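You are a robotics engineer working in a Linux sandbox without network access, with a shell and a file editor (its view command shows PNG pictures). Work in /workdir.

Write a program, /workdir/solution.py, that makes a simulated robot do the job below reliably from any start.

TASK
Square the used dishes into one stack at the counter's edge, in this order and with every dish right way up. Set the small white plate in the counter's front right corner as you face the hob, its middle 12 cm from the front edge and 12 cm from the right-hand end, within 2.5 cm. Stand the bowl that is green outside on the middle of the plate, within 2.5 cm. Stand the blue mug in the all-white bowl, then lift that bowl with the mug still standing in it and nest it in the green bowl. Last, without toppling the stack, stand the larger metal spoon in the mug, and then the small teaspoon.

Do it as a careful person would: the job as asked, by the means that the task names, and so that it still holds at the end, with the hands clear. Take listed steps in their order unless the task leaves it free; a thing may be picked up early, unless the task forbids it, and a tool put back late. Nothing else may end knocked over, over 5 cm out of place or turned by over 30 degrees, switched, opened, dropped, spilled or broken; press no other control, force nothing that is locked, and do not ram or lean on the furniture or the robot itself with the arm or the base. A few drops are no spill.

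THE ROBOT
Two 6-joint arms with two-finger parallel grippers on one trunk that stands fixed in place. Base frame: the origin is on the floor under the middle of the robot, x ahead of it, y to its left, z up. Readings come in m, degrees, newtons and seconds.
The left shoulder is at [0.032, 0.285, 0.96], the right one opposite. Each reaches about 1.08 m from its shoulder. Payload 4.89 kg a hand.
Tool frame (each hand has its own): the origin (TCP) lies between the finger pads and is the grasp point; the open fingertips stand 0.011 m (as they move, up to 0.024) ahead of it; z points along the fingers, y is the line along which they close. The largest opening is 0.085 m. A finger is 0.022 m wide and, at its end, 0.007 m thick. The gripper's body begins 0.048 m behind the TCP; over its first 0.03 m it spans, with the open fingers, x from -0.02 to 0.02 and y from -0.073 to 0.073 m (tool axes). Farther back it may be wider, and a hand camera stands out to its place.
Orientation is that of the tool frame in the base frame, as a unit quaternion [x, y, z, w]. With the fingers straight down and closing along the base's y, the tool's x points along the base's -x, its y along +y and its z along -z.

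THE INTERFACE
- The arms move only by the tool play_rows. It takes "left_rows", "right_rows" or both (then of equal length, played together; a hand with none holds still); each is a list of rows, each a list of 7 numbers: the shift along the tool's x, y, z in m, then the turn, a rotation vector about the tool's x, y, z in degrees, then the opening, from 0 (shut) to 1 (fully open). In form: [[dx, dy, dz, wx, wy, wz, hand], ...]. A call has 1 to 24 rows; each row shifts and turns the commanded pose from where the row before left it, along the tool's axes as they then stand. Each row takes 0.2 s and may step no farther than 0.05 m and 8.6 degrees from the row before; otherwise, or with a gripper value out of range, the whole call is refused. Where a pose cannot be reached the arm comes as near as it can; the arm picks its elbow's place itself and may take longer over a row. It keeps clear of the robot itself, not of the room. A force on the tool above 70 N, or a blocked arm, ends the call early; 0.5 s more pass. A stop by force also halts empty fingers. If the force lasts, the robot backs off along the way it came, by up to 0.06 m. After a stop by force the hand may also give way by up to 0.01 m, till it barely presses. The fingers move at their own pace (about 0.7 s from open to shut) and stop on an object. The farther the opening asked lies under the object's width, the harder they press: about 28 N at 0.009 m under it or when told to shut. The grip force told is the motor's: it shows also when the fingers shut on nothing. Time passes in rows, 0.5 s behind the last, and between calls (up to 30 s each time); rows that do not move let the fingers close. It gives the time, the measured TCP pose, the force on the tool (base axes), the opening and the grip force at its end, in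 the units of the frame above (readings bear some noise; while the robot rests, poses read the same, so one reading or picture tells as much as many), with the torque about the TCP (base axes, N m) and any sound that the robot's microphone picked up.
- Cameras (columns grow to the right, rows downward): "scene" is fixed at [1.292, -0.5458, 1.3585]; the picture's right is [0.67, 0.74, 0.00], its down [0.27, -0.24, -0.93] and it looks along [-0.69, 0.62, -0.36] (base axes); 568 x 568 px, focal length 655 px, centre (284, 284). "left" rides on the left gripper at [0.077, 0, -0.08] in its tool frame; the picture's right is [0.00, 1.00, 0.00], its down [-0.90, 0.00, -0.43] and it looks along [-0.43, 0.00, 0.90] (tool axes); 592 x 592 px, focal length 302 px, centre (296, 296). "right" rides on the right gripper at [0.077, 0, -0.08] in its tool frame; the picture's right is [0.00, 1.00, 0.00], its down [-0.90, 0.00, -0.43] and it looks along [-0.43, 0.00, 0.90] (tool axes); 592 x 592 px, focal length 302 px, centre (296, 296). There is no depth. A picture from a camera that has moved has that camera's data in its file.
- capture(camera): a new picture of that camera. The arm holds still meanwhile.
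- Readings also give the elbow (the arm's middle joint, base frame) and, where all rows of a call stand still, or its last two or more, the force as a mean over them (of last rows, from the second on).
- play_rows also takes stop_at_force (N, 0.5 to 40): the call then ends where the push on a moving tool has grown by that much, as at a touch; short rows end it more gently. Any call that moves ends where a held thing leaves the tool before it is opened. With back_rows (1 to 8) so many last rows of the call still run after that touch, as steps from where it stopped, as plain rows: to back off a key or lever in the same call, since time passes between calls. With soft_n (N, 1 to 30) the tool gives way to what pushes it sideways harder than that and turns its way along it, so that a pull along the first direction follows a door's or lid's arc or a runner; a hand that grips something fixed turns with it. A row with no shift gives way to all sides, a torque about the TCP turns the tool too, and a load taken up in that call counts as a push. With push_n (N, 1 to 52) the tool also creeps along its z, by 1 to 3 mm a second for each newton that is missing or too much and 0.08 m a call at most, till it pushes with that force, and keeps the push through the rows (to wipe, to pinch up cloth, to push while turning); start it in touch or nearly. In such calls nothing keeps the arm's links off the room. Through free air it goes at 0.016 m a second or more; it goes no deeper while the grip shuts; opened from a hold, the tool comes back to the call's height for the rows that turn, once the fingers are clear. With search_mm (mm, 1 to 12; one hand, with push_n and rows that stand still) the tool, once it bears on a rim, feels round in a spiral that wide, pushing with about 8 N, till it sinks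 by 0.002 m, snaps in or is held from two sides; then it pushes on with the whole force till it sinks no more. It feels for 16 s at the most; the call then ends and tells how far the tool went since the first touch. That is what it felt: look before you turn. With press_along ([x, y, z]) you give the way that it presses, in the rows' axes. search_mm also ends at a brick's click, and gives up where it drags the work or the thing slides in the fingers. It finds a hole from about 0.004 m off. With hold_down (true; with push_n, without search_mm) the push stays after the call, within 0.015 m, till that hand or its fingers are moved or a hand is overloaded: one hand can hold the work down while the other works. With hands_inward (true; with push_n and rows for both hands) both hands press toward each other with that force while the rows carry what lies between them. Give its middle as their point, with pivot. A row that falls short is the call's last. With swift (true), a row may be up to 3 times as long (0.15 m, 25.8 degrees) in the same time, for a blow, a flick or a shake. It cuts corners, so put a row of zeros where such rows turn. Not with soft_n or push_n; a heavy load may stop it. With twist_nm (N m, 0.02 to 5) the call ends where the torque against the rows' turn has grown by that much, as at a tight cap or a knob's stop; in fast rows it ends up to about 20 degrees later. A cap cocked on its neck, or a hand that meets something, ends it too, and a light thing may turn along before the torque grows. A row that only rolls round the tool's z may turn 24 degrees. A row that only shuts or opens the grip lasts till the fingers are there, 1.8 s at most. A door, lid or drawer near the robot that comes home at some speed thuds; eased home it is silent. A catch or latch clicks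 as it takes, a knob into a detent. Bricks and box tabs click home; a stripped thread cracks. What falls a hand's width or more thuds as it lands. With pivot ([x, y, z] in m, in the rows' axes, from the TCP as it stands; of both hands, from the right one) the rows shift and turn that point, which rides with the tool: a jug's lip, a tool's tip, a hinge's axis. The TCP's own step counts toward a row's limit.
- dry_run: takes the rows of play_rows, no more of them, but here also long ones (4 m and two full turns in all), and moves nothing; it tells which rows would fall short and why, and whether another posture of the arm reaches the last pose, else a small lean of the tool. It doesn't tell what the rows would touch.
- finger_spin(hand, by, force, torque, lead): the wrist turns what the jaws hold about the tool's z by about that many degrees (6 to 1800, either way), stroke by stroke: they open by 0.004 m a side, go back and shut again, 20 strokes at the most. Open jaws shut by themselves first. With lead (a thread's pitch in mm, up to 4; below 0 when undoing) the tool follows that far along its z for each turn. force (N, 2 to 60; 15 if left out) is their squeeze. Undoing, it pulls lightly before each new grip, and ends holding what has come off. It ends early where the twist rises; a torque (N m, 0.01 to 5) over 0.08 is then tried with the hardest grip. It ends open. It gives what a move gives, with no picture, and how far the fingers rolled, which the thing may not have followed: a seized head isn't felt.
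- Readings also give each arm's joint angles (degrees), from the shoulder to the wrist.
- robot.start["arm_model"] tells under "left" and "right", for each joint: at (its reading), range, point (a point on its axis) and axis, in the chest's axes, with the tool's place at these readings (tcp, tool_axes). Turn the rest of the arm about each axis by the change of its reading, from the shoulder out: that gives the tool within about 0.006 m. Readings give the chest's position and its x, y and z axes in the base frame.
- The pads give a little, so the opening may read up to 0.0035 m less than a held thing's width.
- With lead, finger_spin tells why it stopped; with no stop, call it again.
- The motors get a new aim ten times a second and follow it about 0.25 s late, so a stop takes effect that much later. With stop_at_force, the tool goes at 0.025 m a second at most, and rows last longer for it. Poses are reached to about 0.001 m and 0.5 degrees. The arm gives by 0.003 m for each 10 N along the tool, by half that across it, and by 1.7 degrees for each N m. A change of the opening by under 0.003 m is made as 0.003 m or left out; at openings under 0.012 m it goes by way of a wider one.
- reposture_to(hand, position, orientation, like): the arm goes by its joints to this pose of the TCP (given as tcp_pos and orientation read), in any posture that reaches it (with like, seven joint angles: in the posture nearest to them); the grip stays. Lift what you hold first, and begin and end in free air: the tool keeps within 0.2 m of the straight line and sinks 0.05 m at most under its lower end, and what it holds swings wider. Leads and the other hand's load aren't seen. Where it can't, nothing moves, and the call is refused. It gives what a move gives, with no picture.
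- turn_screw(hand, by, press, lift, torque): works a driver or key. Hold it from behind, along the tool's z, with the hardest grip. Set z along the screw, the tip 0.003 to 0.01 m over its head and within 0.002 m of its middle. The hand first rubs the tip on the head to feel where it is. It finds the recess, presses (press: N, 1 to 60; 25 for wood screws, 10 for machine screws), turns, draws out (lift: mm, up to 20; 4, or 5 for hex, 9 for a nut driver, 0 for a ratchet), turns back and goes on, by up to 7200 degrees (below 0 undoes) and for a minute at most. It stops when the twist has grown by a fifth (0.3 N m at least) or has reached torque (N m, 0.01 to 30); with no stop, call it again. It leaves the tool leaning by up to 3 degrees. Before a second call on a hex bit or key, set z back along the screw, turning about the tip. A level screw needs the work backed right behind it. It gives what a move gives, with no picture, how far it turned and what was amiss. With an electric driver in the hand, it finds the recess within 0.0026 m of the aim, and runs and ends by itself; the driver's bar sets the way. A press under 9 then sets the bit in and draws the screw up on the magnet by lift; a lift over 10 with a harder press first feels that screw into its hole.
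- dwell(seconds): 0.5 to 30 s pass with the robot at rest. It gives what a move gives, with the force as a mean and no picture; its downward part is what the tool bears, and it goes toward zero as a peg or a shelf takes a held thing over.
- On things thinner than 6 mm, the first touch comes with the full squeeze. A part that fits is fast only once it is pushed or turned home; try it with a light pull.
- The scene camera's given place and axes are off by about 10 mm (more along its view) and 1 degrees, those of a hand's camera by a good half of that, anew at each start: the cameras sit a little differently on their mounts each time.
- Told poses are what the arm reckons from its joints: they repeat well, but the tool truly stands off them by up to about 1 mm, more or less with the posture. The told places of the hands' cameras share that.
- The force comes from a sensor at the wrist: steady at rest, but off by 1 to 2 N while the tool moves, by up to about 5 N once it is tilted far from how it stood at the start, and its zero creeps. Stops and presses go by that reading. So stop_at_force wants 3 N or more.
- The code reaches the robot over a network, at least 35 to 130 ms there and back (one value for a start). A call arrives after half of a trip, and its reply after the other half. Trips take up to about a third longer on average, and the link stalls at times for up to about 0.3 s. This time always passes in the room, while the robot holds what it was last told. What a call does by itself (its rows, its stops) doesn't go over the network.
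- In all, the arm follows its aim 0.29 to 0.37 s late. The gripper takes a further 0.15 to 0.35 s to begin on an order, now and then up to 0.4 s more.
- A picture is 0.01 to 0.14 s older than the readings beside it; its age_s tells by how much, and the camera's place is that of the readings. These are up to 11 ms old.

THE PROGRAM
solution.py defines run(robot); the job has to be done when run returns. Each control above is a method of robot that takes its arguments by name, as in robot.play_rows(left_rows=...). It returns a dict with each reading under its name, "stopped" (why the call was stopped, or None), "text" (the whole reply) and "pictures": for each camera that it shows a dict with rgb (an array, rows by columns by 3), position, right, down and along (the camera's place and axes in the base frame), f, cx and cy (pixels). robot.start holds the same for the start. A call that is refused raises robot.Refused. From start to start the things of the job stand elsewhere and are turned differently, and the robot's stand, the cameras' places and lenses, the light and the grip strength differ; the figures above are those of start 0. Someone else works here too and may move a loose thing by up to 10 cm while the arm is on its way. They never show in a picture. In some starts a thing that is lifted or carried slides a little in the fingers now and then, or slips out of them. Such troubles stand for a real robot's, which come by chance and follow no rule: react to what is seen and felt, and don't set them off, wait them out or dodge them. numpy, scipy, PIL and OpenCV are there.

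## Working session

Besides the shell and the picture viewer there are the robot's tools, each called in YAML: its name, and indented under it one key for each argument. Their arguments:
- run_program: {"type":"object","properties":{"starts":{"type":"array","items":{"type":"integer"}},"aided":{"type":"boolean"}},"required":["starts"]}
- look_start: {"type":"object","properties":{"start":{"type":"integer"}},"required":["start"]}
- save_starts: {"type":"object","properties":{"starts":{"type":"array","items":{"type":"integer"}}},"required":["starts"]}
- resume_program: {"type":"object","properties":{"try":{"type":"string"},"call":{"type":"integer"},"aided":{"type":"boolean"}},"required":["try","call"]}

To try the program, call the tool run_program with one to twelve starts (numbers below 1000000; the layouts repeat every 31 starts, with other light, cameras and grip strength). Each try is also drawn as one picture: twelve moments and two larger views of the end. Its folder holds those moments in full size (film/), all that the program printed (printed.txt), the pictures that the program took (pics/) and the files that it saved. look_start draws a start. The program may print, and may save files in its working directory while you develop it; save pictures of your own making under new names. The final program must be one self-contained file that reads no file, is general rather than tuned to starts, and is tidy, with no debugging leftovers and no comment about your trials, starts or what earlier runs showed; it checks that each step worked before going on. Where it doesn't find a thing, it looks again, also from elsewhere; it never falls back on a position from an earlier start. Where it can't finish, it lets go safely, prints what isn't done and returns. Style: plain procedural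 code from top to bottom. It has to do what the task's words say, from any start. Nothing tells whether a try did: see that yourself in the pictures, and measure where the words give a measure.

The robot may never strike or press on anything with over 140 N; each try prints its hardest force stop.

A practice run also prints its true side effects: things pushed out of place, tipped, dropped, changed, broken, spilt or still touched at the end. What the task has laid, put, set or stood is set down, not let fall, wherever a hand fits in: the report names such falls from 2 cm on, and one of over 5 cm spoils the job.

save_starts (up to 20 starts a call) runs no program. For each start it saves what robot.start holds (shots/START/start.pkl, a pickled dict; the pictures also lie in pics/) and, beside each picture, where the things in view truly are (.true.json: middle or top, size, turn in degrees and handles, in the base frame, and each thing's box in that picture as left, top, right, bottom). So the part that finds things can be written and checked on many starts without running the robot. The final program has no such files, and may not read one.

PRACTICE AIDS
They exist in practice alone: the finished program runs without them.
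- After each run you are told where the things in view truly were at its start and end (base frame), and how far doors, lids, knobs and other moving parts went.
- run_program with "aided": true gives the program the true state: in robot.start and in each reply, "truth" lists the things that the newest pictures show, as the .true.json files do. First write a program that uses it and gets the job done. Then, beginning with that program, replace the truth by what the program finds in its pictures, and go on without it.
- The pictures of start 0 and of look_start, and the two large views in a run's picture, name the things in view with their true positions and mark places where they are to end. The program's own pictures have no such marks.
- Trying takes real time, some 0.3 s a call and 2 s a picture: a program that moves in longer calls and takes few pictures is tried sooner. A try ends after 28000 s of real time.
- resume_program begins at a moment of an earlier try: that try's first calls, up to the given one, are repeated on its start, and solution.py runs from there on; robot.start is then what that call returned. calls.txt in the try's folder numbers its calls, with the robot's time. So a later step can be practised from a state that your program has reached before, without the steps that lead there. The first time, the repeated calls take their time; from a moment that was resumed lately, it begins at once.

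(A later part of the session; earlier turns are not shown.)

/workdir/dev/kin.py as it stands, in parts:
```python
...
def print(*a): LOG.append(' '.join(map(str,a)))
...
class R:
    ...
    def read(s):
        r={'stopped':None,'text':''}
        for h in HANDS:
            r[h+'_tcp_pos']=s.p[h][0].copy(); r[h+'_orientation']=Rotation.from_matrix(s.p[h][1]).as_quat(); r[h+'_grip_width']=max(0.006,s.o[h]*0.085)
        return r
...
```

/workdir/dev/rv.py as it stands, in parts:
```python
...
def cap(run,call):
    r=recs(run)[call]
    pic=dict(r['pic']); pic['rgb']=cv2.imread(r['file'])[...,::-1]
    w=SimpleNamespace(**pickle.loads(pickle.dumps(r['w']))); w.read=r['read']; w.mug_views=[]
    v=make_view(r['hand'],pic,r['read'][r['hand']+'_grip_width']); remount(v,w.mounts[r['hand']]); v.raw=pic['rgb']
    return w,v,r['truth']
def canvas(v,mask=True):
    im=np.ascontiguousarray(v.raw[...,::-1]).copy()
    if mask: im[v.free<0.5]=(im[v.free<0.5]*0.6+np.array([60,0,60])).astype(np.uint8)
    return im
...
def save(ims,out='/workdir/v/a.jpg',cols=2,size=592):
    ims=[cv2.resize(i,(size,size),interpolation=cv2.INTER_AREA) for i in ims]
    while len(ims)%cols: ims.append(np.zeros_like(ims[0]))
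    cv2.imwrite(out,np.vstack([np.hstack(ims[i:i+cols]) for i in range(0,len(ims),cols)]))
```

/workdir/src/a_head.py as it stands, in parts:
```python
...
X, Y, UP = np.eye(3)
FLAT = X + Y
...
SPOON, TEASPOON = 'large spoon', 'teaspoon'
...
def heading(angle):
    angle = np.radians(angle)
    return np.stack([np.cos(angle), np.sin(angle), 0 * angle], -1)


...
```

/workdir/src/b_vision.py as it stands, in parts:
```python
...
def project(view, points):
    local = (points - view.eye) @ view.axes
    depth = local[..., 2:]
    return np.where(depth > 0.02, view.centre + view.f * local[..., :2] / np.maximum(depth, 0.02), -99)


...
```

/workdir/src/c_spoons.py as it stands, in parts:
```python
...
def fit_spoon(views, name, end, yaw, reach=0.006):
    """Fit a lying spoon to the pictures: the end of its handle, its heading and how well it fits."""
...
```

run_program:
  starts: [13,15,16,17,18,19]
  aided: true

```text
start 13: the program ran to its end; ended at 422 s after 192 calls; force stops 0; side effects: none; picture: runs/026_start13/film.png
truly, at the start (base frame, m): side plate middle [0.557, -0.142, 0.92], turned -175.0 degrees; counter front strip top [0.535, 0.7, 0.91], turned -90.0 degrees; scrap bowl middle [0.7, 0.14, 0.944], turned -90.0 degrees; mug middle [0.839, -0.358, 0.957], turned -159.0 degrees; cereal bowl middle [0.494, 0.155, 0.944], turned -36.0 degrees; spoon middle [0.548, 0.533, 0.919], turned 49.0 degrees; teaspoon middle [0.472, 0.374, 0.917], turned 158.0 degrees
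truly, at the end (base frame, m): side plate middle [0.522, -0.282, 0.92], turned -174.0 degrees; counter front strip top [0.535, 0.7, 0.91], turned -90.0 degrees; scrap bowl middle [0.52, -0.28, 0.95], turned -89.0 degrees; mug middle [0.507, -0.286, 1.0], turned -150.0 degrees; cereal bowl middle [0.519, -0.279, 0.975], turned -30.0 degrees; spoon middle [0.523, -0.303, 1.035], turned 83.0 degrees; teaspoon middle [0.552, -0.291, 1.025], turned -177.0 degrees
truly, parts that move: front right knob turns from 0 (shut) to 240 (open) degrees: 0 at the start, 0 to 0 on the way, 0 at the end; top utensil unit drawer slides from 0 (shut) to 475 (open) mm: 0 at the start, 0 to 0 on the way, 0 at the end; back right knob turns from 0 (shut) to 240 (open) degrees: 0 at the start, 0 to 0 on the way, 0 at the end; oven temperature dial turns from 0 (shut) to 260 (open) degrees: 0 at the start, 0 to 0 on the way, 0 at the end; warming knob turns from 0 (shut) to 240 (open) degrees: 0 at the start, 0 to 0 on the way, 0 at the end; back left knob turns from 0 (shut) to 240 (open) degrees: 0 at the start, 0 to 0 on the way, 0 at the end; second utensil unit drawer slides from 0 (shut) to 475 (open) mm: 0 at the start, 0 to 0 on the way, 0 at the end; oven mode dial turns from 0 (shut) to 270 (open) degrees: 0 at the start, 0 to 0 on the way, 0 at the end
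Trying again: the white bowl sags in the fingers.
Trying again: the white bowl did not go onto its seat.
The stack stands in the corner with both spoons in the mug.

start 15: the program ran to its end; ended at 1330 s after 669 calls; force stops 0; side effects: mug tipped; bowl tipped; picture: runs/026_start15/film.png
truly, at the start (base frame, m): side plate middle [0.523, -0.052, 0.92], turned 2.0 degrees; counter front strip top [0.535, 0.7, 0.91], turned -90.0 degrees; scrap bowl middle [0.685, 0.208, 0.944], turned -3.0 degrees; mug middle [0.696, -0.23, 0.957], turned 178.0 degrees; cereal bowl middle [0.515, 0.2, 0.944], turned -90.0 degrees; spoon middle [0.536, 0.603, 0.919], turned -116.0 degrees; teaspoon middle [0.508, 0.337, 0.917], turned 9.0 degrees
truly, at the end (base frame, m): side plate middle [0.521, -0.278, 0.92], turned 4.0 degrees; counter front strip top [0.535, 0.7, 0.91], turned -90.0 degrees; scrap bowl middle [0.52, -0.276, 0.95], turned -4.0 degrees; mug middle [0.543, 0.02, 0.963], turned 157.0 degrees; cereal bowl middle [0.541, -0.031, 0.958], turned -90.0 degrees; spoon middle [0.536, 0.603, 0.919], turned -116.0 degrees; teaspoon middle [0.508, 0.337, 0.917], turned 9.0 degrees
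truly, parts that move: front right knob turns from 0 (shut) to 240 (open) degrees: 0 at the start, 0 to 0 on the way, 0 at the end; top utensil unit drawer slides from 0 (shut) to 475 (open) mm: 0 at the start, 0 to 0 on the way, 0 at the end; back right knob turns from 0 (shut) to 240 (open) degrees: 0 at the start, 0 to 0 on the way, 0 at the end; oven temperature dial turns from 0 (shut) to 260 (open) degrees: 0 at the start, 0 to 0 on the way, 0 at the end; warming knob turns from 0 (shut) to 240 (open) degrees: 0 at the start, 0 to 0 on the way, 0 at the end; second utensil unit drawer slides from 0 (shut) to 475 (open) mm: 0 at the start, 0 to 0 on the way, 0 at the end; back left knob turns from 0 (shut) to 240 (open) degrees: 0 at the start, 0 to 0 on the way, 0 at the end; front left knob turns from 0 (shut) to 240 (open) degrees: 0 at the start, 0 to 0 on the way, 0 at the end
Trying again: the white bowl slipped out of the fingers.
Trying again: the mug is nowhere to be seen.
Trying again: the mug is nowhere to be seen.
Trying again: the mug is nowhere to be seen.
Trying again: the mug is nowhere to be seen.
Trying again: the mug is nowhere to be seen.
Trying again: the mug is nowhere to be seen.
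Trying again: the mug is nowhere to be seen.
Trying again: the mug is nowhere to be seen.
Trying again: the mug is nowhere to be seen.
Trying again: the mug is nowhere to be seen.
Trying again: the mug is nowhere to be seen.
Trying again: the mug is nowhere to be seen.
Trying again: the mug is nowhere to be seen.
Trying again: the mug is nowhere to be seen.
Trying again: the mug is nowhere to be seen.
Trying again: the mug is nowhere to be seen.
Trying again: the mug is nowhere to be seen.
Not done: the mug in the white bowl; the white bowl in the green bowl; the large spoon in the mug; the teaspoon in the mug.

start 16: the program ran to its end; ended at 320 s after 133 calls; force stops 0; side effects: none; picture: runs/026_start16/film.png
truly, at the start (base frame, m): side plate middle [0.502, -0.098, 0.92], turned 79.0 degrees; scrap bowl middle [0.691, 0.177, 0.944], turned -94.0 degrees; mug middle [0.722, -0.235, 0.957], turned 164.0 degrees; cereal bowl middle [0.515, 0.2, 0.944], turned -90.0 degrees; spoon middle [0.632, 0.497, 0.919], turned -67.0 degrees; teaspoon middle [0.524, 0.308, 0.917], turned 5.0 degrees
truly, at the end (base frame, m): side plate middle [0.52, -0.275, 0.92], turned 79.0 degrees; scrap bowl middle [0.519, -0.275, 0.95], turned -90.0 degrees; mug middle [0.506, -0.27, 1.001], turned 162.0 degrees; cereal bowl middle [0.518, -0.276, 0.975], turned -89.0 degrees; spoon middle [0.545, -0.298, 1.033], turned 141.0 degrees; teaspoon middle [0.553, -0.262, 1.025], turned -169.0 degrees
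truly, parts that move: front right knob turns from 0 (shut) to 240 (open) degrees: 0 at the start, 0 to 0 on the way, 0 at the end; top utensil unit drawer slides from 0 (shut) to 475 (open) mm: 0 at the start, 0 to 0 on the way, 0 at the end; back right knob turns from 0 (shut) to 240 (open) degrees: 0 at the start, 0 to 0 on the way, 0 at the end; oven temperature dial turns from 0 (shut) to 260 (open) degrees: 0 at the start, 0 to 0 on the way, 0 at the end; warming knob turns from 0 (shut) to 240 (open) degrees: 0 at the start, 0 to 0 on the way, 0 at the end; second utensil unit drawer slides from 0 (shut) to 475 (open) mm: 0 at the start, 0 to 0 on the way, 0 at the end
The stack stands in the corner with both spoons in the mug.

start 17: the program ran to its end; ended at 425 s after 197 calls; force stops 0; side effects: none; picture: runs/026_start17/film.png
truly, at the start (base frame, m): side plate middle [0.531, -0.062, 0.92], turned 97.0 degrees; counter front strip top [0.535, 0.7, 0.91], turned -90.0 degrees; scrap bowl middle [0.687, 0.169, 0.944], turned 90.0 degrees; mug middle [0.911, -0.291, 0.957], turned -17.0 degrees; cereal bowl middle [0.515, 0.2, 0.944], turned -90.0 degrees; spoon middle [0.455, 0.477, 0.919], turned -84.0 degrees; teaspoon middle [0.645, 0.458, 0.917], turned 88.0 degrees; front right knob middle [0.71, 0.4, 0.93], turned to 0.0 degrees (shut 0.0, open 240.0)
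truly, at the end (base frame, m): side plate middle [0.518, -0.275, 0.92], turned 98.0 degrees; counter front strip top [0.535, 0.7, 0.91], turned -90.0 degrees; scrap bowl middle [0.518, -0.275, 0.95], turned 90.0 degrees; mug middle [0.528, -0.283, 1.001], turned -30.0 degrees; cereal bowl middle [0.516, -0.278, 0.975], turned -90.0 degrees; spoon middle [0.543, -0.269, 1.036], turned 173.0 degrees; teaspoon middle [0.54, -0.281, 1.028], turned -140.0 degrees
truly, parts that move: front right knob turns from 0 (shut) to 240 (open) degrees: 0 at the start, 0 to 0 on the way, 0 at the end; back right knob turns from 0 (shut) to 240 (open) degrees: 0 at the start, 0 to 0 on the way, 0 at the end; oven temperature dial turns from 0 (shut) to 260 (open) degrees: 0 at the start, 0 to 0 on the way, 0 at the end; warming knob turns from 0 (shut) to 240 (open) degrees: 0 at the start, 0 to 0 on the way, 0 at the end; back left knob turns from 0 (shut) to 240 (open) degrees: 0 at the start, 0 to 0 on the way, 0 at the end; top utensil unit drawer slides from 0 (shut) to 475 (open) mm: 0 at the start, 0 to 0 on the way, 0 at the end; second utensil unit drawer slides from 0 (shut) to 475 (open) mm: 0 at the start, 0 to 0 on the way, 0 at the end
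Trying again: the teaspoon slipped out of the fingers.
Trying again: the teaspoon slipped out of the fingers.
Trying again: the teaspoon slipped out of the fingers.
Trying again: the teaspoon slipped out of the fingers.
The stack stands in the corner with both spoons in the mug.

start 18: the program ran to its end; ended at 1447 s after 597 calls; force stops 0; side effects: none; picture: runs/026_start18/film.png
truly, at the start (base frame, m): side plate middle [0.535, -0.02, 0.92], turned -90.0 degrees; counter front strip top [0.535, 0.7, 0.91], turned -90.0 degrees; scrap bowl middle [0.7, 0.14, 0.944], turned -90.0 degrees; mug middle [0.841, -0.325, 0.957], turned -39.0 degrees; cereal bowl middle [0.515, 0.2, 0.944], turned -90.0 degrees; spoon middle [0.568, 0.504, 0.919], turned 36.0 degrees; teaspoon middle [0.415, 0.459, 0.917], turned 92.0 degrees; front right knob middle [0.71, 0.4, 0.93], turned to 0.0 degrees (shut 0.0, open 240.0); back right knob middle [0.71, 0.51, 0.93], turned to 0.0 degrees (shut 0.0, open 240.0)
truly, at the end (base frame, m): side plate middle [0.523, -0.272, 0.92], turned -90.0 degrees; counter front strip top [0.535, 0.7, 0.91], turned -90.0 degrees; scrap bowl middle [0.524, -0.271, 0.95], turned -91.0 degrees; mug middle [0.536, -0.279, 1.001], turned -38.0 degrees; cereal bowl middle [0.526, -0.27, 0.975], turned -89.0 degrees; spoon middle [0.54, -0.283, 1.037], turned 145.0 degrees; teaspoon middle [0.415, 0.459, 0.917], turned 92.0 degrees
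truly, parts that move: front right knob turns from 0 (shut) to 240 (open) degrees: 0 at the start, 0 to 0 on the way, 0 at the end; back right knob turns from 0 (shut) to 240 (open) degrees: 0 at the start, 0 to 0 on the way, 0 at the end; oven temperature dial turns from 0 (shut) to 260 (open) degrees: 0 at the start, 0 to 0 on the way, 0 at the end; warming knob turns from 0 (shut) to 240 (open) degrees: 0 at the start, 0 to 0 on the way, 0 at the end; top utensil unit drawer slides from 0 (shut) to 475 (open) mm: 0 at the start, 0 to 0 on the way, 0 at the end; second utensil unit drawer slides from 0 (shut) to 475 (open) mm: 0 at the start, 0 to 0 on the way, 0 at the end; back left knob turns from 0 (shut) to 240 (open) degrees: 0 at the start, 0 to 0 on the way, 0 at the end; front left knob turns from 0 (shut) to 240 (open) degrees: 0 at the start, 0 to 0 on the way, 0 at the end
Trying again: the teaspoon is nowhere to be seen.
Trying again: the teaspoon is out of reach.
Trying again: the teaspoon is out of reach.
Trying again: the teaspoon is nowhere to be seen.
Trying again: the teaspoon is nowhere to be seen.
Trying again: the teaspoon is nowhere to be seen.
Trying again: the teaspoon is nowhere to be seen.
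Trying again: the teaspoon is nowhere to be seen.
Trying again: the teaspoon is nowhere to be seen.
Trying again: the teaspoon is nowhere to be seen.
Trying again: the teaspoon is nowhere to be seen.
Trying again: the teaspoon is nowhere to be seen.
Trying again: the teaspoon is nowhere to be seen.
Trying again: the teaspoon is nowhere to be seen.
Trying again: the teaspoon is nowhere to be seen.
Trying again: the teaspoon is nowhere to be seen.
Not done: the teaspoon in the mug.

start 19: the program ran to its end; ended at 327 s after 135 calls; force stops 0; side effects: none; picture: runs/026_start19/film.png
truly, at the start (base frame, m): side plate middle [0.535, -0.02, 0.92], turned -90.0 degrees; counter front strip top [0.535, 0.7, 0.91], turned -90.0 degrees; scrap bowl middle [0.7, 0.14, 0.944], turned -90.0 degrees; mug middle [0.732, -0.332, 0.957], turned 176.0 degrees; cereal bowl middle [0.515, 0.2, 0.944], turned -90.0 degrees; spoon middle [0.449, 0.582, 0.919], turned -83.0 degrees; teaspoon middle [0.655, 0.522, 0.917], turned 78.0 degrees; front right knob middle [0.71, 0.4, 0.93], turned to 0.0 degrees (shut 0.0, open 240.0); back right knob middle [0.71, 0.51, 0.93], turned to 0.0 degrees (shut 0.0, open 240.0)
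truly, at the end (base frame, m): side plate middle [0.519, -0.276, 0.92], turned -90.0 degrees; counter front strip top [0.535, 0.7, 0.91], turned -90.0 degrees; scrap bowl middle [0.519, -0.276, 0.95], turned -90.0 degrees; mug middle [0.502, -0.278, 1.0], turned 172.0 degrees; cereal bowl middle [0.516, -0.279, 0.975], turned -90.0 degrees; spoon middle [0.512, -0.306, 1.034], turned 72.0 degrees; teaspoon middle [0.54, -0.307, 1.025], turned 130.0 degrees
truly, parts that move: front right knob turns from 0 (shut) to 240 (open) degrees: 0 at the start, 0 to 0 on the way, 0 at the end; back right knob turns from 0 (shut) to 240 (open) degrees: 0 at the start, 0 to 0 on the way, 0 at the end; oven temperature dial turns from 0 (shut) to 260 (open) degrees: 0 at the start, 0 to 0 on the way, 0 at the end; warming knob turns from 0 (shut) to 240 (open) degrees: 0 at the start, 0 to 0 on the way, 0 at the end; back left knob turns from 0 (shut) to 240 (open) degrees: 0 at the start, 0 to 0 on the way, 0 at the end; second utensil unit drawer slides from 0 (shut) to 475 (open) mm: 0 at the start, 0 to 0 on the way, 0 at the end; top utensil unit drawer slides from 0 (shut) to 475 (open) mm: 0 at the start, 0 to 0 on the way, 0 at the end; oven mode dial turns from 0 (shut) to 270 (open) degrees: 0 at the start, 0 to 0 on the way, 0 at the end
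The stack stands in the corner with both spoons in the mug.
```

```bash
cd /workdir; echo 15; sed -n '/PLAN white/,/PRINT/p' runs/026_start15/log.txt | cut -c1-200 | head -24; echo 13;  sed -n '/PLAN white/,/PLAN large/p' runs/026_start13/log.txt | grep -v route | cut -c1-190 | head -70
```

```text
15
[66] PLAN white bowl right az -120 z [ 1.8  3.1 -9.3] spin 0
[68] spot white bowl True sup [1.0] [515.2 200.2 978.4] tilt 0.6 err[0.2 0.2 0.4] T(yaw -90 tilt 0) 
[69]    . right n14 [0.4715, 0.1239, 1.0166] F [-0.3, 0.7, -0.7] w 0.0199 gf 0.1 
[70] spot white bowl True sup [1.0] [515.2 200.3 978.4] tilt 0.5 err[0.2 0.3 0.4] T(yaw -90 tilt 0) 
[71]    . right n9 [0.4791, 0.1374, 0.9756] F [0.3, 0.6, -0.5] w 0.0199 gf 0.0 
[72]    . right n3 [0.4802, 0.1382, 0.9749] F [-0.2, 0.5, -1.3] w 0.0105 gf 24.5 
[73]    . right n7 [0.479, 0.1374, 1.0015] F [0.0, 0.4, -6.2] w 0.0164 gf 24.4 
[74] gauge white bowl sup [0.59, 0.69, 0.64, 0.55, 0.22, 0.25] [ 0.5 67.2 41.7] tilt 2.7 err[4.3 7.9 0.4] T(yaw -89 tilt 14)
[74] route right zmax 1.094 zmed 1.048 n 36
[75]    . right n24 [0.5376, -0.1298, 1.0535] F [-0.5, 0.9, -0.6] w 0.0 gf 19.7 in row 16 (right hand): the held thing left the tool; the commanded pose is now th
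[75] PRINT Trying again: the white bowl slipped out of the fingers.
13
[66] PLAN white bowl right az -100 z [ 0.6  3.5 -9.3] spin 0
[68] spot white bowl True sup [1.0] [493.9 154.1 977.9] tilt 0.7 err[-0.1 -0.9 -0.1] T(yaw -36 tilt 0) 
[69]    . right n14 [0.4789, 0.0675, 1.0178] F [0.6, -0.1, 0.0] w 0.02 gf 0.1 
[70] spot white bowl True sup [1.0] [493.9 154.3 977.9] tilt 0.6 err[-0.1 -0.7 -0.1] T(yaw -36 tilt 0) 
[71]    . right n10 [0.4816, 0.0827, 0.9742] F [0.5, -0.1, 0.0] w 0.02 gf 0.1 
[72]    . right n3 [0.4816, 0.0823, 0.9735] F [0.3, -1.5, 1.0] w 0.0128 gf 22.7 
[73]    . right n7 [0.4817, 0.0822, 0.9992] F [0.6, 0.8, -6.7] w 0.0128 gf 23.2 
[74] gauge white bowl sup [0.92, 0.93, 0.34, 0.22, 0.19, 0.16] [ 1.1 71.3 21.9] tilt 1.2 err[-0.1 -1.4  0.6] T(yaw -36 tilt 1)
[75]    . right n24 [0.5132, -0.3445, 1.0716] F [-0.1, 0.0, -6.5] w 0.0168 gf 22.4 
[76]    . right n1 [0.5113, -0.3504, 1.0732] F [0.5, -0.2, -6.7] w 0.0172 gf 22.5 
[77] MOVED scrap bowl [ 522. -277.  950.] -> [ 514. -317.  950.] tilt 0
[77] PRINT Trying again: the white bowl sags in the fingers.
[78]    . right n24 [0.4838, 0.0708, 1.0137] F [0.2, 0.1, -6.3] w 0.0172 gf 23.1 
[79]    . right n2 [0.4805, 0.0794, 1.0038] F [0.7, -0.1, -5.8] w 0.0172 gf 22.8 
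[80]    . right n11 [0.4804, 0.0797, 0.9731] F [0.5, -1.0, -6.2] w 0.0168 gf 23.1 in row 10 (right hand): TOUCH; the
[81]    . right n3 [0.4804, 0.0795, 0.9739] F [0.3, 1.6, 2.4] w 0.0208 gf 1.3 
[85] MOVED mug [ 512. -281. 1051.] -> [479. 151. 970.] tilt 6
[85] MOVED cereal bowl [ 523. -282. 1024.] -> [491. 158. 944.] tilt 0
[85] spot mug True sup [0.52, 0.62, 0.87, 0.54, 0.0, 0.0, 0.7] [ 500.4  157.2 1018.4] tilt 2.6 err[ 4.4 -2.4  0.9] T(yaw -153 tilt 6) handle 204
[87] spot white bowl True sup [1.0] [490.8 157.8 977.9] tilt 0.8 err[-0.2 -0.2 -0.1] T(yaw -32 tilt 0) 
[87] PLAN white bowl right az 140 z [ 2.7 -2.3 -9.3] spin 0
[89] spot white bowl True sup [1.0] [490.3 158.5 977.9] tilt 0.5 err[-0.7  0.5 -0.1] T(yaw -32 tilt 0) 
[90]    . right n14 [0.4241, 0.2141, 1.0138] F [0.1, 0.0, -0.6] w 0.02 gf 0.0 
[91] spot white bowl True sup [1.0] [490.9 158.4 977.9] tilt 0.4 err[-0.1  0.4 -0.1] T(yaw -32 tilt 0) 
[92]    . right n10 [0.4367, 0.2036, 0.9705] F [0.3, -0.2, -0.7] w 0.02 gf 0.0 
[93]    . right n3 [0.4364, 0.2042, 0.9701] F [-0.7, 0.3, -1.8] w 0.0108 gf 23.6 
[94]    . right n7 [0.4362, 0.2043, 0.9952] F [0.0, 0.1, -7.0] w 0.0104 gf 22.4 
[95] gauge white bowl sup [0.8, 0.51, 0.24, 0.2, 0.29, 0.21] [ -0.1 -71.7  18.5] tilt 8.1 err[-2.2  2.3  1.9] T(yaw -30 tilt 3)
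[96]    . right n24 [0.468, -0.2238, 1.0777] F [-0.2, 0.6, -6.4] w 0.0104 gf 22.3 
[97]    . right n1 [0.4662, -0.23, 1.0773] F [0.1, 0.5, -6.9] w 0.0104 gf 23.2 
[98] gauge white bowl sup [0.57, 0.32, 0.0, 0.0, 0.0, 0.0] [ -0.3 -71.2  18.5] tilt 5.2 err[1.8 1.1 1.9] T(yaw -30 tilt 6)
[98] spot green bowl True sup [0.0, 0.73] [ 516.  -318.   983.9] tilt 1.0 err[ 2.  -1.  -0.1] T(yaw -88 tilt 0) 
[98] PRINT Trying again: the white bowl did not go onto its seat.
[99]    . right n24 [0.435, 0.2054, 1.0107] F [-0.4, -0.4, -6.9] w 0.0104 gf 23.1 
[100]    . right n1 [0.4354, 0.2054, 1.0045] F [-0.2, 0.0, -6.9] w 0.0104 gf 22.7 
[101]    . right n10 [0.4344, 0.2056, 0.9742] F [0.3, 0.5, -5.7] w 0.0104 gf 22.5 in row 10 (right hand): TOUCH; the
[102]    . right n3 [0.4344, 0.2056, 0.9743] F [-0.2, 0.2, -1.4] w 0.02 gf 0.1 
[106] MOVED mug [ 511. -285. 1066.] -> [480. 149. 969.] tilt 5
[106] MOVED cereal bowl [ 521. -278. 1040.] -> [492. 156. 944.] tilt 0
[106] spot mug True sup [0.67] [ 501.1  158.7 1018.5] tilt 2.7 err[4.4 0.5 2. ] T(yaw -151 tilt 5) handle 204
[108] spot white bowl True sup [1.0] [492.5 156.  977.9] tilt 0.8 err[ 0.5  0.  -0.1] T(yaw -31 tilt 0) 
[108] PLAN green bowl right az -120 z [ 1.7  3.  -9.4] spin 0
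[110] spot green bowl True sup [1.0] [ 515.5 -317.1  983.9] tilt 0.6 err[ 1.5 -0.1 -0.1] T(yaw -88 tilt 0) 
[111]    . right n15 [0.4719, -0.3952, 1.03] F [0.2, 0.1, -0.1] w 0.0268 gf 0.1 
[112] spot green bowl True sup [1.0] [ 515.7 -316.5  983.9] tilt 0.4 err[ 1.7  0.5 -0.1] T(yaw -88 tilt 0) 
[113]    . right n10 [0.4791, -0.38, 0.9868] F [0.8, -0.4, 0.2] w 0.0268 gf 0.1 
[114]    . right n3 [0.4791, -0.3801, 0.9869] F [-0.2, 0.2, 0.0] w 0.0036 gf 19.6 
[115]    . right n7 [0.4785, -0.3799, 1.012] F [0.7, -0.7, -4.0] w 0.0036 gf 19.4 
[116]    . right n6 [0.4863, -0.3421, 1.0266] F [0.1, -1.0, -4.1] w 0.0036 gf 19.2 
[117] gauge green bowl sup [0.78, 0.42, 0.34, 0.0, 0.0, 0.42] [-1.8 69.3 28.8] tilt 1.8 err[ 1.2 -1.  -1.6] T(yaw -89 tilt 1)
[117] spot plate True sup [1.0] [ 522.  -281.7  929.9] tilt 0.4 err[ 0.   0.3 -0.1] T(yaw -174 tilt 0) 
[118]    . right n4 [0.4831, -0.3455, 1.0276] F [0.8, -0.2, -3.8] w 0.0036 gf 19.6 
[119] gauge green bowl sup [0.82, 0.41, 0.34, 0.0, 0.0, 0.0] [-1.4 69.3 29. ] tilt 1.9 err[ 0.7 -0.1 -1.7] T(yaw -89 tilt 1)
[119] spot plate True sup [1.0] [ 521.9 -281.6  929.9] tilt 0.3 err[-0.1  0.4 -0.1] T(yaw -174 tilt 0) 
[120]    . right n13 [0.4832, -0.3458, 0.987] F [0.5, -0.5, -3.1] w 0.0036 gf 19.0 in row 13 (right hand): TOUCH; the
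[121]    . right n3 [0.4831, -0.3458, 0.987] F [0.6, -0.5, -0.5] w 0.0268 gf 0.1 
[124] MOVED scrap bowl [ 521. -281.  992.] -> [ 521. -281.  950.] tilt 0
[124] spot green bowl True sup [1.0] [ 522.3 -280.4  983.9] tilt 0.8 err[ 1.3  0.6 -0.1] T(yaw -89 tilt 0) 
[124] PLAN white bowl right az -70 z [-1.2  3.4 -9.3] spin 0
[126] spot white bowl True sup [1.0] [492.3 156.3 977.9] tilt 0.8 err[ 0.3  0.3 -0.1] T(yaw -31 tilt 0) 
[127]    . right n14 [0.5224, 0.0744, 1.0136] F [0.0, 0.2, 0.3] w 0.02 gf 0.0 
[128] spot white bowl True sup [1.0] [492.2 156.2 977.9] tilt 0.8 err[ 0.2  0.2 -0.1] T(yaw -31 tilt 0) 
[129]    . right n10 [0.5168, 0.0897, 0.9714] F [-0.4, -0.3, 0.3] w 0.02 gf 0.0 
[130]    . right n3 [0.5168, 0.091, 0.9703] F [0.7, -1.0, 1.0] w 0.0124 gf 22.7 
[131]    . right n7 [0.5169, 0.0896, 0.9959] F [0.1, -0.5, -6.0] w 0.0124 gf 22.7 
[132] gauge white bowl sup [0.93, 0.49, 0.19, 0.19, 0.32, 0.31] [-0.  71.4 17. ] tilt 4.1 err[ 0.  -2.   0.2] T(yaw -31 tilt 1)
[133]    . right n24 [0.5502, -0.3431, 1.0708] F [0.1, -0.1, -5.7] w 0.0124 gf 22.9 
[134]    . right n1 [0.5485, -0.3486, 1.0712] F [0.7, -0.4, -5.8] w 0.0124 gf 22.9 
[135] gauge white bowl sup [0.88, 0.48, 0.48, 0.0, 0.0, 0.0] [ 0.  71.6 17.3] tilt 1.2 err[1.7 0.5 0.7] T(yaw -31 tilt 3)
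[135] spot green bowl True sup [0.82] [ 521.1 -279.7  983.9] tilt 1.6 err[ 0.1  1.3 -0.1] T(yaw -89 tilt 0) 
```

```bash
cd /workdir; echo 17; sed -n '/PLAN teaspoon/,$p' runs/026_start17/log.txt | grep -v "route\|spoon teaspoon" | cut -c1-150 | sed 's/; the commanded.*//' | head -52; echo 18; sed -n '/handles/,$p' runs/026_start18/log.txt | grep "spoon teaspoon\|PRINT\|PLAN" | cut -c1-150 | awk '$4!="False" || $0~/T\(/' | head -30
```

```text
17
[114] PLAN teaspoon ('left', (35, 0))
[120]    . left n4 [0.6448, 0.4314, 0.9448] F [-0.1, -0.9, 0.4] w 0.0252 gf 0.1 
[121]    . left n7 [0.6441, 0.4315, 0.936] F [-0.4, -1.3, 1.1] w 0.0252 gf 0.0 in row 7 (left hand): TOUCH; the c
[122]    . left n3 [0.6441, 0.4315, 0.9363] F [-0.4, -0.4, 1.9] w 0.0071 gf 23.7 
[123]    . left n7 [0.6439, 0.4315, 0.9609] F [0.1, -0.7, -0.1] w 0.0071 gf 23.9 
[123] PLAN upright -60
[124]    . left n24 [0.6195, 0.2888, 1.0034] F [-0.3, -0.8, -0.2] w 0.0 gf 17.6 in row 9 (left hand): the held thing left the tool
[124] PRINT Trying again: the teaspoon slipped out of the fingers.
[125]    . left n3 [0.6195, 0.2886, 1.0034] F [-0.3, -0.2, 0.0] w 0.0187 gf 0.1 
[128] MOVED teaspoon [645. 458. 917.] -> [630. 355. 917.] tilt 5
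[130] PLAN teaspoon ('left', (35, 0))
[135]    . left n4 [0.6302, 0.3291, 0.9447] F [-0.6, -0.7, 0.7] w 0.0252 gf 0.0 
[136]    . left n7 [0.6305, 0.3288, 0.936] F [-0.9, -0.8, 1.6] w 0.0252 gf 0.2 in row 7 (left hand): TOUCH; the c
[137]    . left n3 [0.6304, 0.3287, 0.9362] F [-1.1, -0.6, 2.0] w 0.0071 gf 24.2 
[138]    . left n7 [0.6302, 0.3288, 0.961] F [-0.5, -0.5, 0.3] w 0.0 gf 18.4 in row 7 (left hand): the held thing left the tool
[138] PRINT Trying again: the teaspoon slipped out of the fingers.
[139]    . left n3 [0.6302, 0.3288, 0.9611] F [-0.7, -0.6, 0.4] w 0.0187 gf 0.1 
[144] PLAN teaspoon ('left', (35, 0))
[149]    . left n4 [0.6302, 0.3258, 0.9453] F [-0.6, -0.6, 0.7] w 0.0258 gf 0.0 
[150]    . left n7 [0.6303, 0.3254, 0.9359] F [-0.8, -0.2, 1.4] w 0.0258 gf 0.1 in row 7 (left hand): TOUCH; the c
[151]    . left n3 [0.6302, 0.3253, 0.9362] F [-1.1, -0.9, 1.6] w 0.0071 gf 24.1 
[152]    . left n7 [0.6302, 0.3256, 0.9607] F [-0.8, -0.3, 0.2] w 0.0071 gf 24.2 
[152] PLAN upright -60
[153]    . left n24 [0.5791, 0.0389, 1.0614] F [-0.4, 0.3, 0.1] w 0.0 gf 19.4 in row 16 (left hand): the held thing left the tool
[153] PRINT Trying again: the teaspoon slipped out of the fingers.
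[154]    . left n3 [0.5789, 0.0388, 1.0615] F [-0.4, 0.6, -0.3] w 0.0187 gf 0.1 
[157] MOVED teaspoon [629. 352. 917.] -> [604.  43. 917.] tilt 5
[159] PLAN teaspoon ('left', (35, 0))
[164]    . left n4 [0.6141, 0.0183, 0.9437] F [-1.3, -0.5, 0.4] w 0.0255 gf 0.0 
[165]    . left n7 [0.6138, 0.0186, 0.9362] F [-0.8, -0.5, 1.4] w 0.0255 gf 0.0 in row 7 (left hand): TOUCH; the c
[166]    . left n3 [0.6138, 0.0185, 0.9366] F [-1.0, -0.5, 2.3] w 0.0071 gf 23.8 
[167]    . left n7 [0.6139, 0.0185, 0.9617] F [-1.0, -0.7, 0.3] w 0.0071 gf 23.9 
[167] PLAN upright -60
[168]    . left n24 [0.5824, -0.0814, 1.032] F [-0.4, 0.4, -0.1] w 0.0 gf 19.3 in row 8 (left hand): the held thing left the tool
[168] PRINT Trying again: the teaspoon slipped out of the fingers.
[169]    . left n3 [0.5821, -0.0814, 1.0321] F [-0.8, 0.7, 0.0] w 0.0187 gf 0.1 
[172] MOVED teaspoon [604.  43. 917.] -> [600. -45. 917.] tilt 13
[174] PLAN teaspoon ('left', (15, 0))
[179]    . left n4 [0.6074, -0.0596, 0.9451] F [-0.5, 0.0, 1.1] w 0.0255 gf 0.0 
[180]    . left n7 [0.6083, -0.0608, 0.9363] F [-0.5, 0.2, 1.6] w 0.0255 gf 0.1 in row 7 (left hand): TOUCH; the c
[181]    . left n3 [0.6083, -0.0609, 0.9366] F [-1.2, -0.1, 1.7] w 0.0071 gf 23.1 
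[182]    . left n7 [0.6083, -0.0607, 0.9614] F [-1.0, -0.2, 0.0] w 0.0071 gf 23.2 
[182] PLAN upright -60
[183]    . left n24 [0.5195, -0.2759, 1.1704] F [2.0, 0.8, 1.7] w 0.0071 gf 23.1 
[184]    . left n1 [0.5196, -0.2759, 1.1643] F [2.1, 0.8, 1.5] w 0.0071 gf 23.6 
[185] gauge teaspoon tip [80.2 -0.  42.2] mid [12.7 -0.  23.7] true [12.3  1.3 23. ] T(yaw 122 tilt 83)
[185] spot mug True sup [0.89] [ 514.6 -269.3 1050.4] tilt 9.0 err[3.9 2.9 1.9] T(yaw -31 tilt 9) handle 328
[186]    . left n6 [0.5266, -0.2645, 1.1586] F [1.8, 0.5, 1.8] w 0.0071 gf 23.3 
[187]    . left n12 [0.5237, -0.2727, 1.0995] F [1.4, 0.8, 2.0] w 0.0071 gf 23.0 
[188]    . left n22 [0.521, -0.2787, 1.0626] F [2.0, 0.8, 1.7] w 0.0071 gf 23.6 in row 15 (left hand): TOUCH; the 
[189]    . left n3 [0.5209, -0.2781, 1.0633] F [0.8, 1.6, 3.4] w 0.0187 gf 0.2 
[194] MOVED teaspoon [ 528. -290. 1144.] -> [ 540. -281. 1028.] tilt 86
18
[115] spoon teaspoon False score 0.42 [813.3 319.  910.1] yaw 173 [ 328.8 -131.5] T(yaw 92 tilt 0)
[117] spoon teaspoon False score 0.36 [754.  747.6 910.1] yaw -103 [323.  220.5] T(yaw 92 tilt 0)
[119] spoon teaspoon False score 0.32 [412.1   0.1 910.1] yaw 48 [  44.3 -407.2] T(yaw 92 tilt 0)
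[121] spoon teaspoon False score 0.35 [752.9 811.  910.1] yaw 102 [323.5 420.5] T(yaw 92 tilt 0)
[123] spoon teaspoon True score 0.52 [930.8 320.7 910.1] yaw 4 [ 585.7 -133.7] T(yaw 92 tilt 0)
[125] spoon teaspoon False score 0.42 [1053.9  378.   910.1] yaw -45 [ 688.  -130.8] T(yaw 92 tilt 0)
[127] spoon teaspoon False score 0.45 [942.7 648.  910.1] yaw -156 [463.8 160.3] T(yaw 92 tilt 0)
[129] spoon teaspoon True score 0.54 [786.1 325.7 910.1] yaw -3 [ 441.  -137.3] T(yaw 92 tilt 0)
[131] spoon teaspoon False score 0.42 [733.8 321.5 910.1] yaw 3 [ 388.7 -133.5] T(yaw 92 tilt 0)
[133] spoon teaspoon False score 0.41 [886.9 984.6 910.1] yaw -130 [427.3 471.7] T(yaw 92 tilt 0)
[136] spoon teaspoon False score 0.42 [ 620.4 -248.1  910.1] yaw 125 [ 165.2 -649.8] T(yaw 92 tilt 0)
[138] spoon teaspoon False score 0.39 [866.6 220.4 910.1] yaw -70 [ 475.2 -304.5] T(yaw 92 tilt 0)
[142] spoon teaspoon False score 0.41 [ 465.1 -158.6  910.1] yaw -52 [  93.5 -672.5] T(yaw 92 tilt 0)
[144] spoon teaspoon False score 0.39 [995.8 -62.3 910.1] yaw -90 [ 580.7 -591.3] T(yaw 92 tilt 0)
[144] PRINT Trying again: the teaspoon is nowhere to be seen.
[149] spoon teaspoon False score 0.41 [813.5 319.2 910.1] yaw 173 [ 329.  -131.5] T(yaw 92 tilt 0)
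[151] spoon teaspoon False score 0.35 [682.3 724.9 910.1] yaw -87 [270.5 196. ] T(yaw 92 tilt 0)
[153] spoon teaspoon False score 0.33 [411.4   0.5 910.1] yaw 47 [  43.8 -407. ] T(yaw 92 tilt 0)
[155] spoon teaspoon False score 0.34 [753.4 810.9 910.1] yaw 102 [323.7 420.3] T(yaw 92 tilt 0)
[157] spoon teaspoon True score 0.52 [932.1 320.3 910.1] yaw 4 [ 587.  -134.3] T(yaw 92 tilt 0)
[159] spoon teaspoon True score 0.54 [1069.5  464.1  910.1] yaw -49 [700.5 -47.7] T(yaw 92 tilt 0)
[159] PRINT Trying again: the teaspoon is out of reach.
[163] spoon teaspoon False score 0.42 [813.7 319.4 910.1] yaw 173 [ 329.2 -131.3] T(yaw 92 tilt 0)
[165] spoon teaspoon False score 0.39 [672.  700.3 910.1] yaw -20 [322.8 217.7] T(yaw 92 tilt 0)
[167] spoon teaspoon False score 0.32 [412.3   0.3 910.1] yaw 48 [  44.5 -407. ] T(yaw 92 tilt 0)
[169] spoon teaspoon False score 0.35 [752.9 811.3 910.1] yaw 102 [323.5 420.8] T(yaw 92 tilt 0)
[171] spoon teaspoon True score 0.52 [932.5 320.5 910.1] yaw 4 [ 587.3 -134. ] T(yaw 92 tilt 0)
[173] spoon teaspoon True score 0.55 [1069.4  465.   910.1] yaw -49 [700.3 -46.8] T(yaw 92 tilt 0)
[173] PRINT Trying again: the teaspoon is out of reach.
[177] spoon teaspoon False score 0.43 [813.3 320.5 910.1] yaw 176 [ 328.5 -133.2] T(yaw 92 tilt 0)
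```

```bash
cd /workdir; cat > /tmp/t.py <<'EOF'
exec(open('/workdir/dev/rv.py').read())
ims=[]
for c in (115,117,121):
    w,v,T=cap('026_start18',c)
    t=T['teaspoon']; yaw=t['yaw']; end=np.array(t['centre'])*FLAT+w.top*UP-0.07*heading(yaw)
    f=fit_spoon([v],TEASPOON,end,yaw); print(c,f.score,f.end*1000,end*1000,f.yaw,w.corner, (f.end-w.corner)@w.inward)
    im=canvas(v); px=project(v,end+0.07*heading(yaw)).astype(int); print(px)
    ims.append(im)
    if c<121:
        big=cv2.copyMakeBorder(im,100,100,100,100,cv2.BORDER_CONSTANT); ims.append(big[px[1]:px[1]+200,px[0]:px[0]+200])
save(ims[:4],size=500)
EOF
python3 /tmp/t.py
```

```text
115 0.11753215871289636 [419.4 387.  910.1] [417.4 389.  910.1] 89.6808851149467 [ 0.4 -0.4  0.9] 0.015443462968461663
[368   1]
117 0.0 [400.1 380.6 910.1] [417.4 389.  910.1] 84.90623682218984 [ 0.4 -0.4  0.9] -0.0038816778606781677
[64  0]
121 0.0 [400.1 380.6 910.1] [417.4 389.  910.1] 84.90623682218984 [ 0.4 -0.4  0.9] -0.0038816778606781677
[-231    9]
```

View /workdir/v/a.jpg

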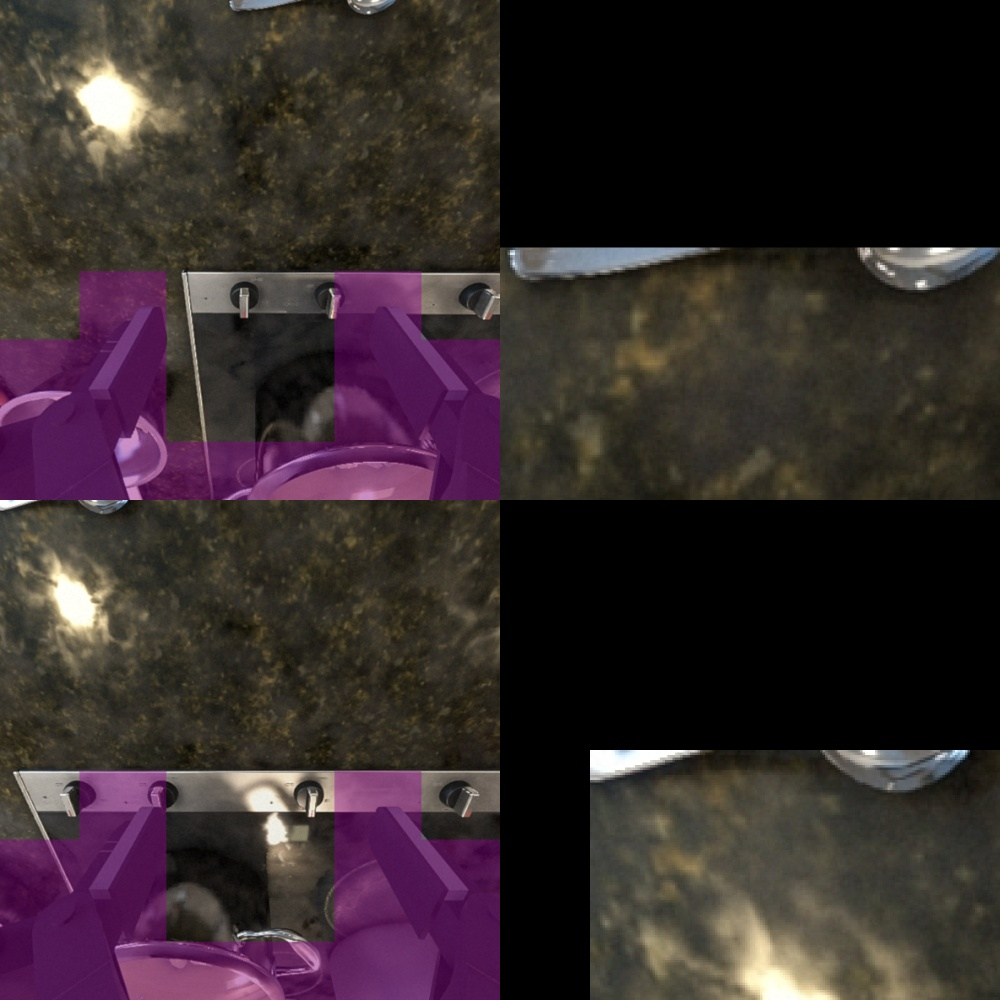

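```bash
cd /workdir; cp -r src /tmp/src_onehand; cat dev/kin.py; grep -h "spoon .* True score" runs/02[0-6]*/log.txt | python3 -c "
import sys,re
import numpy as np
T=[];F=[]
for l in sys.stdin:
    s=float(re.search(r'score (\S+)',l).group(1)); m=re.findall(r'\[([^\]]*)\]',l)
    if len(m)<3: continue
    e=np.array(m[2].split(),float); (T if np.hypot(*e)<15 else F).append(s)
print(len(T),np.sort(T)[:25],np.median(T)); print(len(F),np.sort(F)[-15:])"
```

```text
"""kinematic dry test of the planning logic on random layouts"""
import glob,sys,numpy as np,time
src=''.join(open(f).read() for f in sorted(glob.glob('/workdir/src/*.py')))
exec(src)
np.set_printoptions(precision=3,suppress=True,linewidth=200)
LOG=[]
def print(*a): LOG.append(' '.join(map(str,a)))
import builtins
class R:
    class Refused(Exception): pass
    def __init__(s):
        s.p={'left':rest_pose('left'),'right':rest_pose('right')}; s.o={'left':1.0,'right':1.0}; s.rows=0; s.bad=0
        s.start=s.read()
    def read(s):
        r={'stopped':None,'text':''}
        for h in HANDS:
            r[h+'_tcp_pos']=s.p[h][0].copy(); r[h+'_orientation']=Rotation.from_matrix(s.p[h][1]).as_quat(); r[h+'_grip_width']=max(0.006,s.o[h]*0.085)
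        return r
    def play_rows(s,**k):
        h='left' if 'left_rows' in k else 'right'
        p,r=s.p[h]
        for row in k[h+'_rows']:
            assert norm(np.array(row[:3]))<=0.05 and norm(np.array(row[3:6]))<=8.6
            p=p+r@row[:3]; r=r@Rotation.from_rotvec(row[3:6],degrees=True).as_matrix(); s.o[h]=row[6]; s.rows+=1
            a,b=posture(h,p,r)
            if not freedom(h,a,b)>0: s.bad+=1
        s.p[h]=(p,r); x=s.read()
        if k.get('stop_at_force')==3 and G.w.load and abs(norm(np.array(row[:3]))-0.003)<0.0004: x['stopped']='as much as was asked'
        return x
G=SimpleNamespace(); import os; HARD=int(os.environ.get("HARD",1))
def layout(rng):
    U=rng.uniform
    while True:
        ex=rng.choice([.35,.4,.45]); ey=rng.choice([-.35,-.4,-.45])
        P={PLATE:np.array([U(ex+.09,ex+.17),U(-.17,0)]),GREEN:np.array([U(ex+.27,ex+.32),U(.09,.27)]),WHITE:np.array([U(ex+.06,ex+.18),U(.11,.35)]),
           MUG:np.array([U(ex+.27,ex+.52),U(ey+.05,-.19)]),SPOON:np.array([U(ex+.05,ex+.23),U(.45,.67)]),TEASPOON:np.array([U(ex+.02,ex+.27),U(.28,.53)])}
        for _ in range(HARD):
            n=rng.choice(list(P)); P[n]=P[n]+U(.05,.1)*heading(U(0,360))[:2]
        Rr={**RADIUS,SPOON:0.07,TEASPOON:0.05}
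        if all(norm(P[a]-P[b])>Rr[a]+Rr[b]+0.015 for a,b in itertools.combinations(P,2)) and all(P[n][0]>ex+0.03 and P[n][1]>ey+0.04 for n in P) and norm(P[MUG]-[ex+.12,ey+.12])>0.16: break
    G.corner=np.array([ex,ey,.91]); G.rim={n:np.r_[P[n],.91+HEIGHT[n]] for n in RADIUS}; G.handle=U(0,360)
    G.sp={n:(np.r_[P[n],.91],U(-180,180)) for n in LENGTH}
def survey(w):
    G.w=w; w.top=.91; w.corner=G.corner; w.inward=X; w.along=Y; w.handle=G.handle
    for n in RADIUS: w.rim[n]=SimpleNamespace(middle=G.rim[n].copy(),axis=UP)
    w.unsure.clear(); return True
def look(w,hand): return SimpleNamespace(hand=hand,pose=tcp(w,hand))
def spot_dish(w,views,name,*a,**k):
    w.rim[name]=SimpleNamespace(middle=G.rim[name].copy(),axis=UP); w.unsure.discard(name); return True
def gauge_load(w,v): follow_load(w)
def gauge_spoon(w,v): pass
_lg=let_go
def let_go(w,way,opening):
    follow_load(w)
    for n in w.load.skip: G.rim[n]=w.rim[n].middle+(0 if n==PLATE else 0.008)*UP
    _lg(w,way,opening)
def _fit(name):
    m,y=G.sp[name]; return SimpleNamespace(end=m-LENGTH[name]/2*heading(y),yaw=y,score=0.7)
def spot_spoon(views,name,middle,span):
    f=_fit(name)
    if np.abs(G.sp[name][0]-middle)[:2].max()>span*0.8: f.score=0.2
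    return f
def fit_spoon(views,name,*a): return _fit(name)
def is_spoon(w,views,name,fit,least): return fit.score>least
def spoon_handles(view,m): return list(G.w.standing.values())
_is=insert_spoon
def insert_spoon(w,yaw):
    # a spoon may slip out on the way
    if G.rng.random()<0.3:
        pos,rot=upright_pose(w,yaw); way=route(w,w.load.hand,*tcp(w,w.load.hand),pos+0.113*UP,rot)
        k=G.rng.integers(3,len(way[0]))
        if min(norm((way[0][k]-w.rim[PLATE].middle)[:2]),1)>0.2 and way[0][k][0]>G.corner[0]+0.03:
            follow(w,w.load.hand,way[0][:k+1],way[1][:k+1],0.022)
            G.sp[w.load.name]=(way[0][k]*FLAT+.91*UP,G.rng.uniform(-180,180)); lose_load(w); raise Trouble('slip')
    G.yaws.append((w.load.hand,int(wrap(yaw-w.handle)),int(yaw))); _is(w,yaw)
_pd=plan_dish
def plan_dish(w,n):
    p=_pd(w,n); G.plans.append(n[0]+':'+p.hand[0]+'%d'%p.spin); return p
if __name__=='__main__':
  for seed in range(int(sys.argv[1]),int(sys.argv[2])):
    G.rng=np.random.default_rng(seed); layout(G.rng); LOG.clear(); G.yaws=[]; G.plans=[]; r=R(); t0=time.time(); L={k:v[:2].copy() for k,v in G.rim.items()}
    run(r)
    msg=[l for l in LOG if 'slip' not in l and 'stands in' not in l]
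    if msg or r.bad or len(sys.argv)>3: builtins.print(seed,'rows',r.rows,'bad',r.bad,'%.0fs'%(time.time()-t0),G.plans[:7],G.yaws,sorted(set(msg)),len(msg),(L,G.corner[:2],G.sp) if msg else '',flush=True)
156 [0.47 0.5  0.52 0.53 0.54 0.55 0.56 0.57 0.58 0.58 0.59 0.6  0.6  0.61
 0.62 0.62 0.62 0.62 0.62 0.62 0.64 0.64 0.64 0.65 0.65] 0.73
23 [0.46 0.47 0.47 0.47 0.51 0.51 0.52 0.52 0.52 0.53 0.53 0.54 0.54 0.55
 0.56]
```

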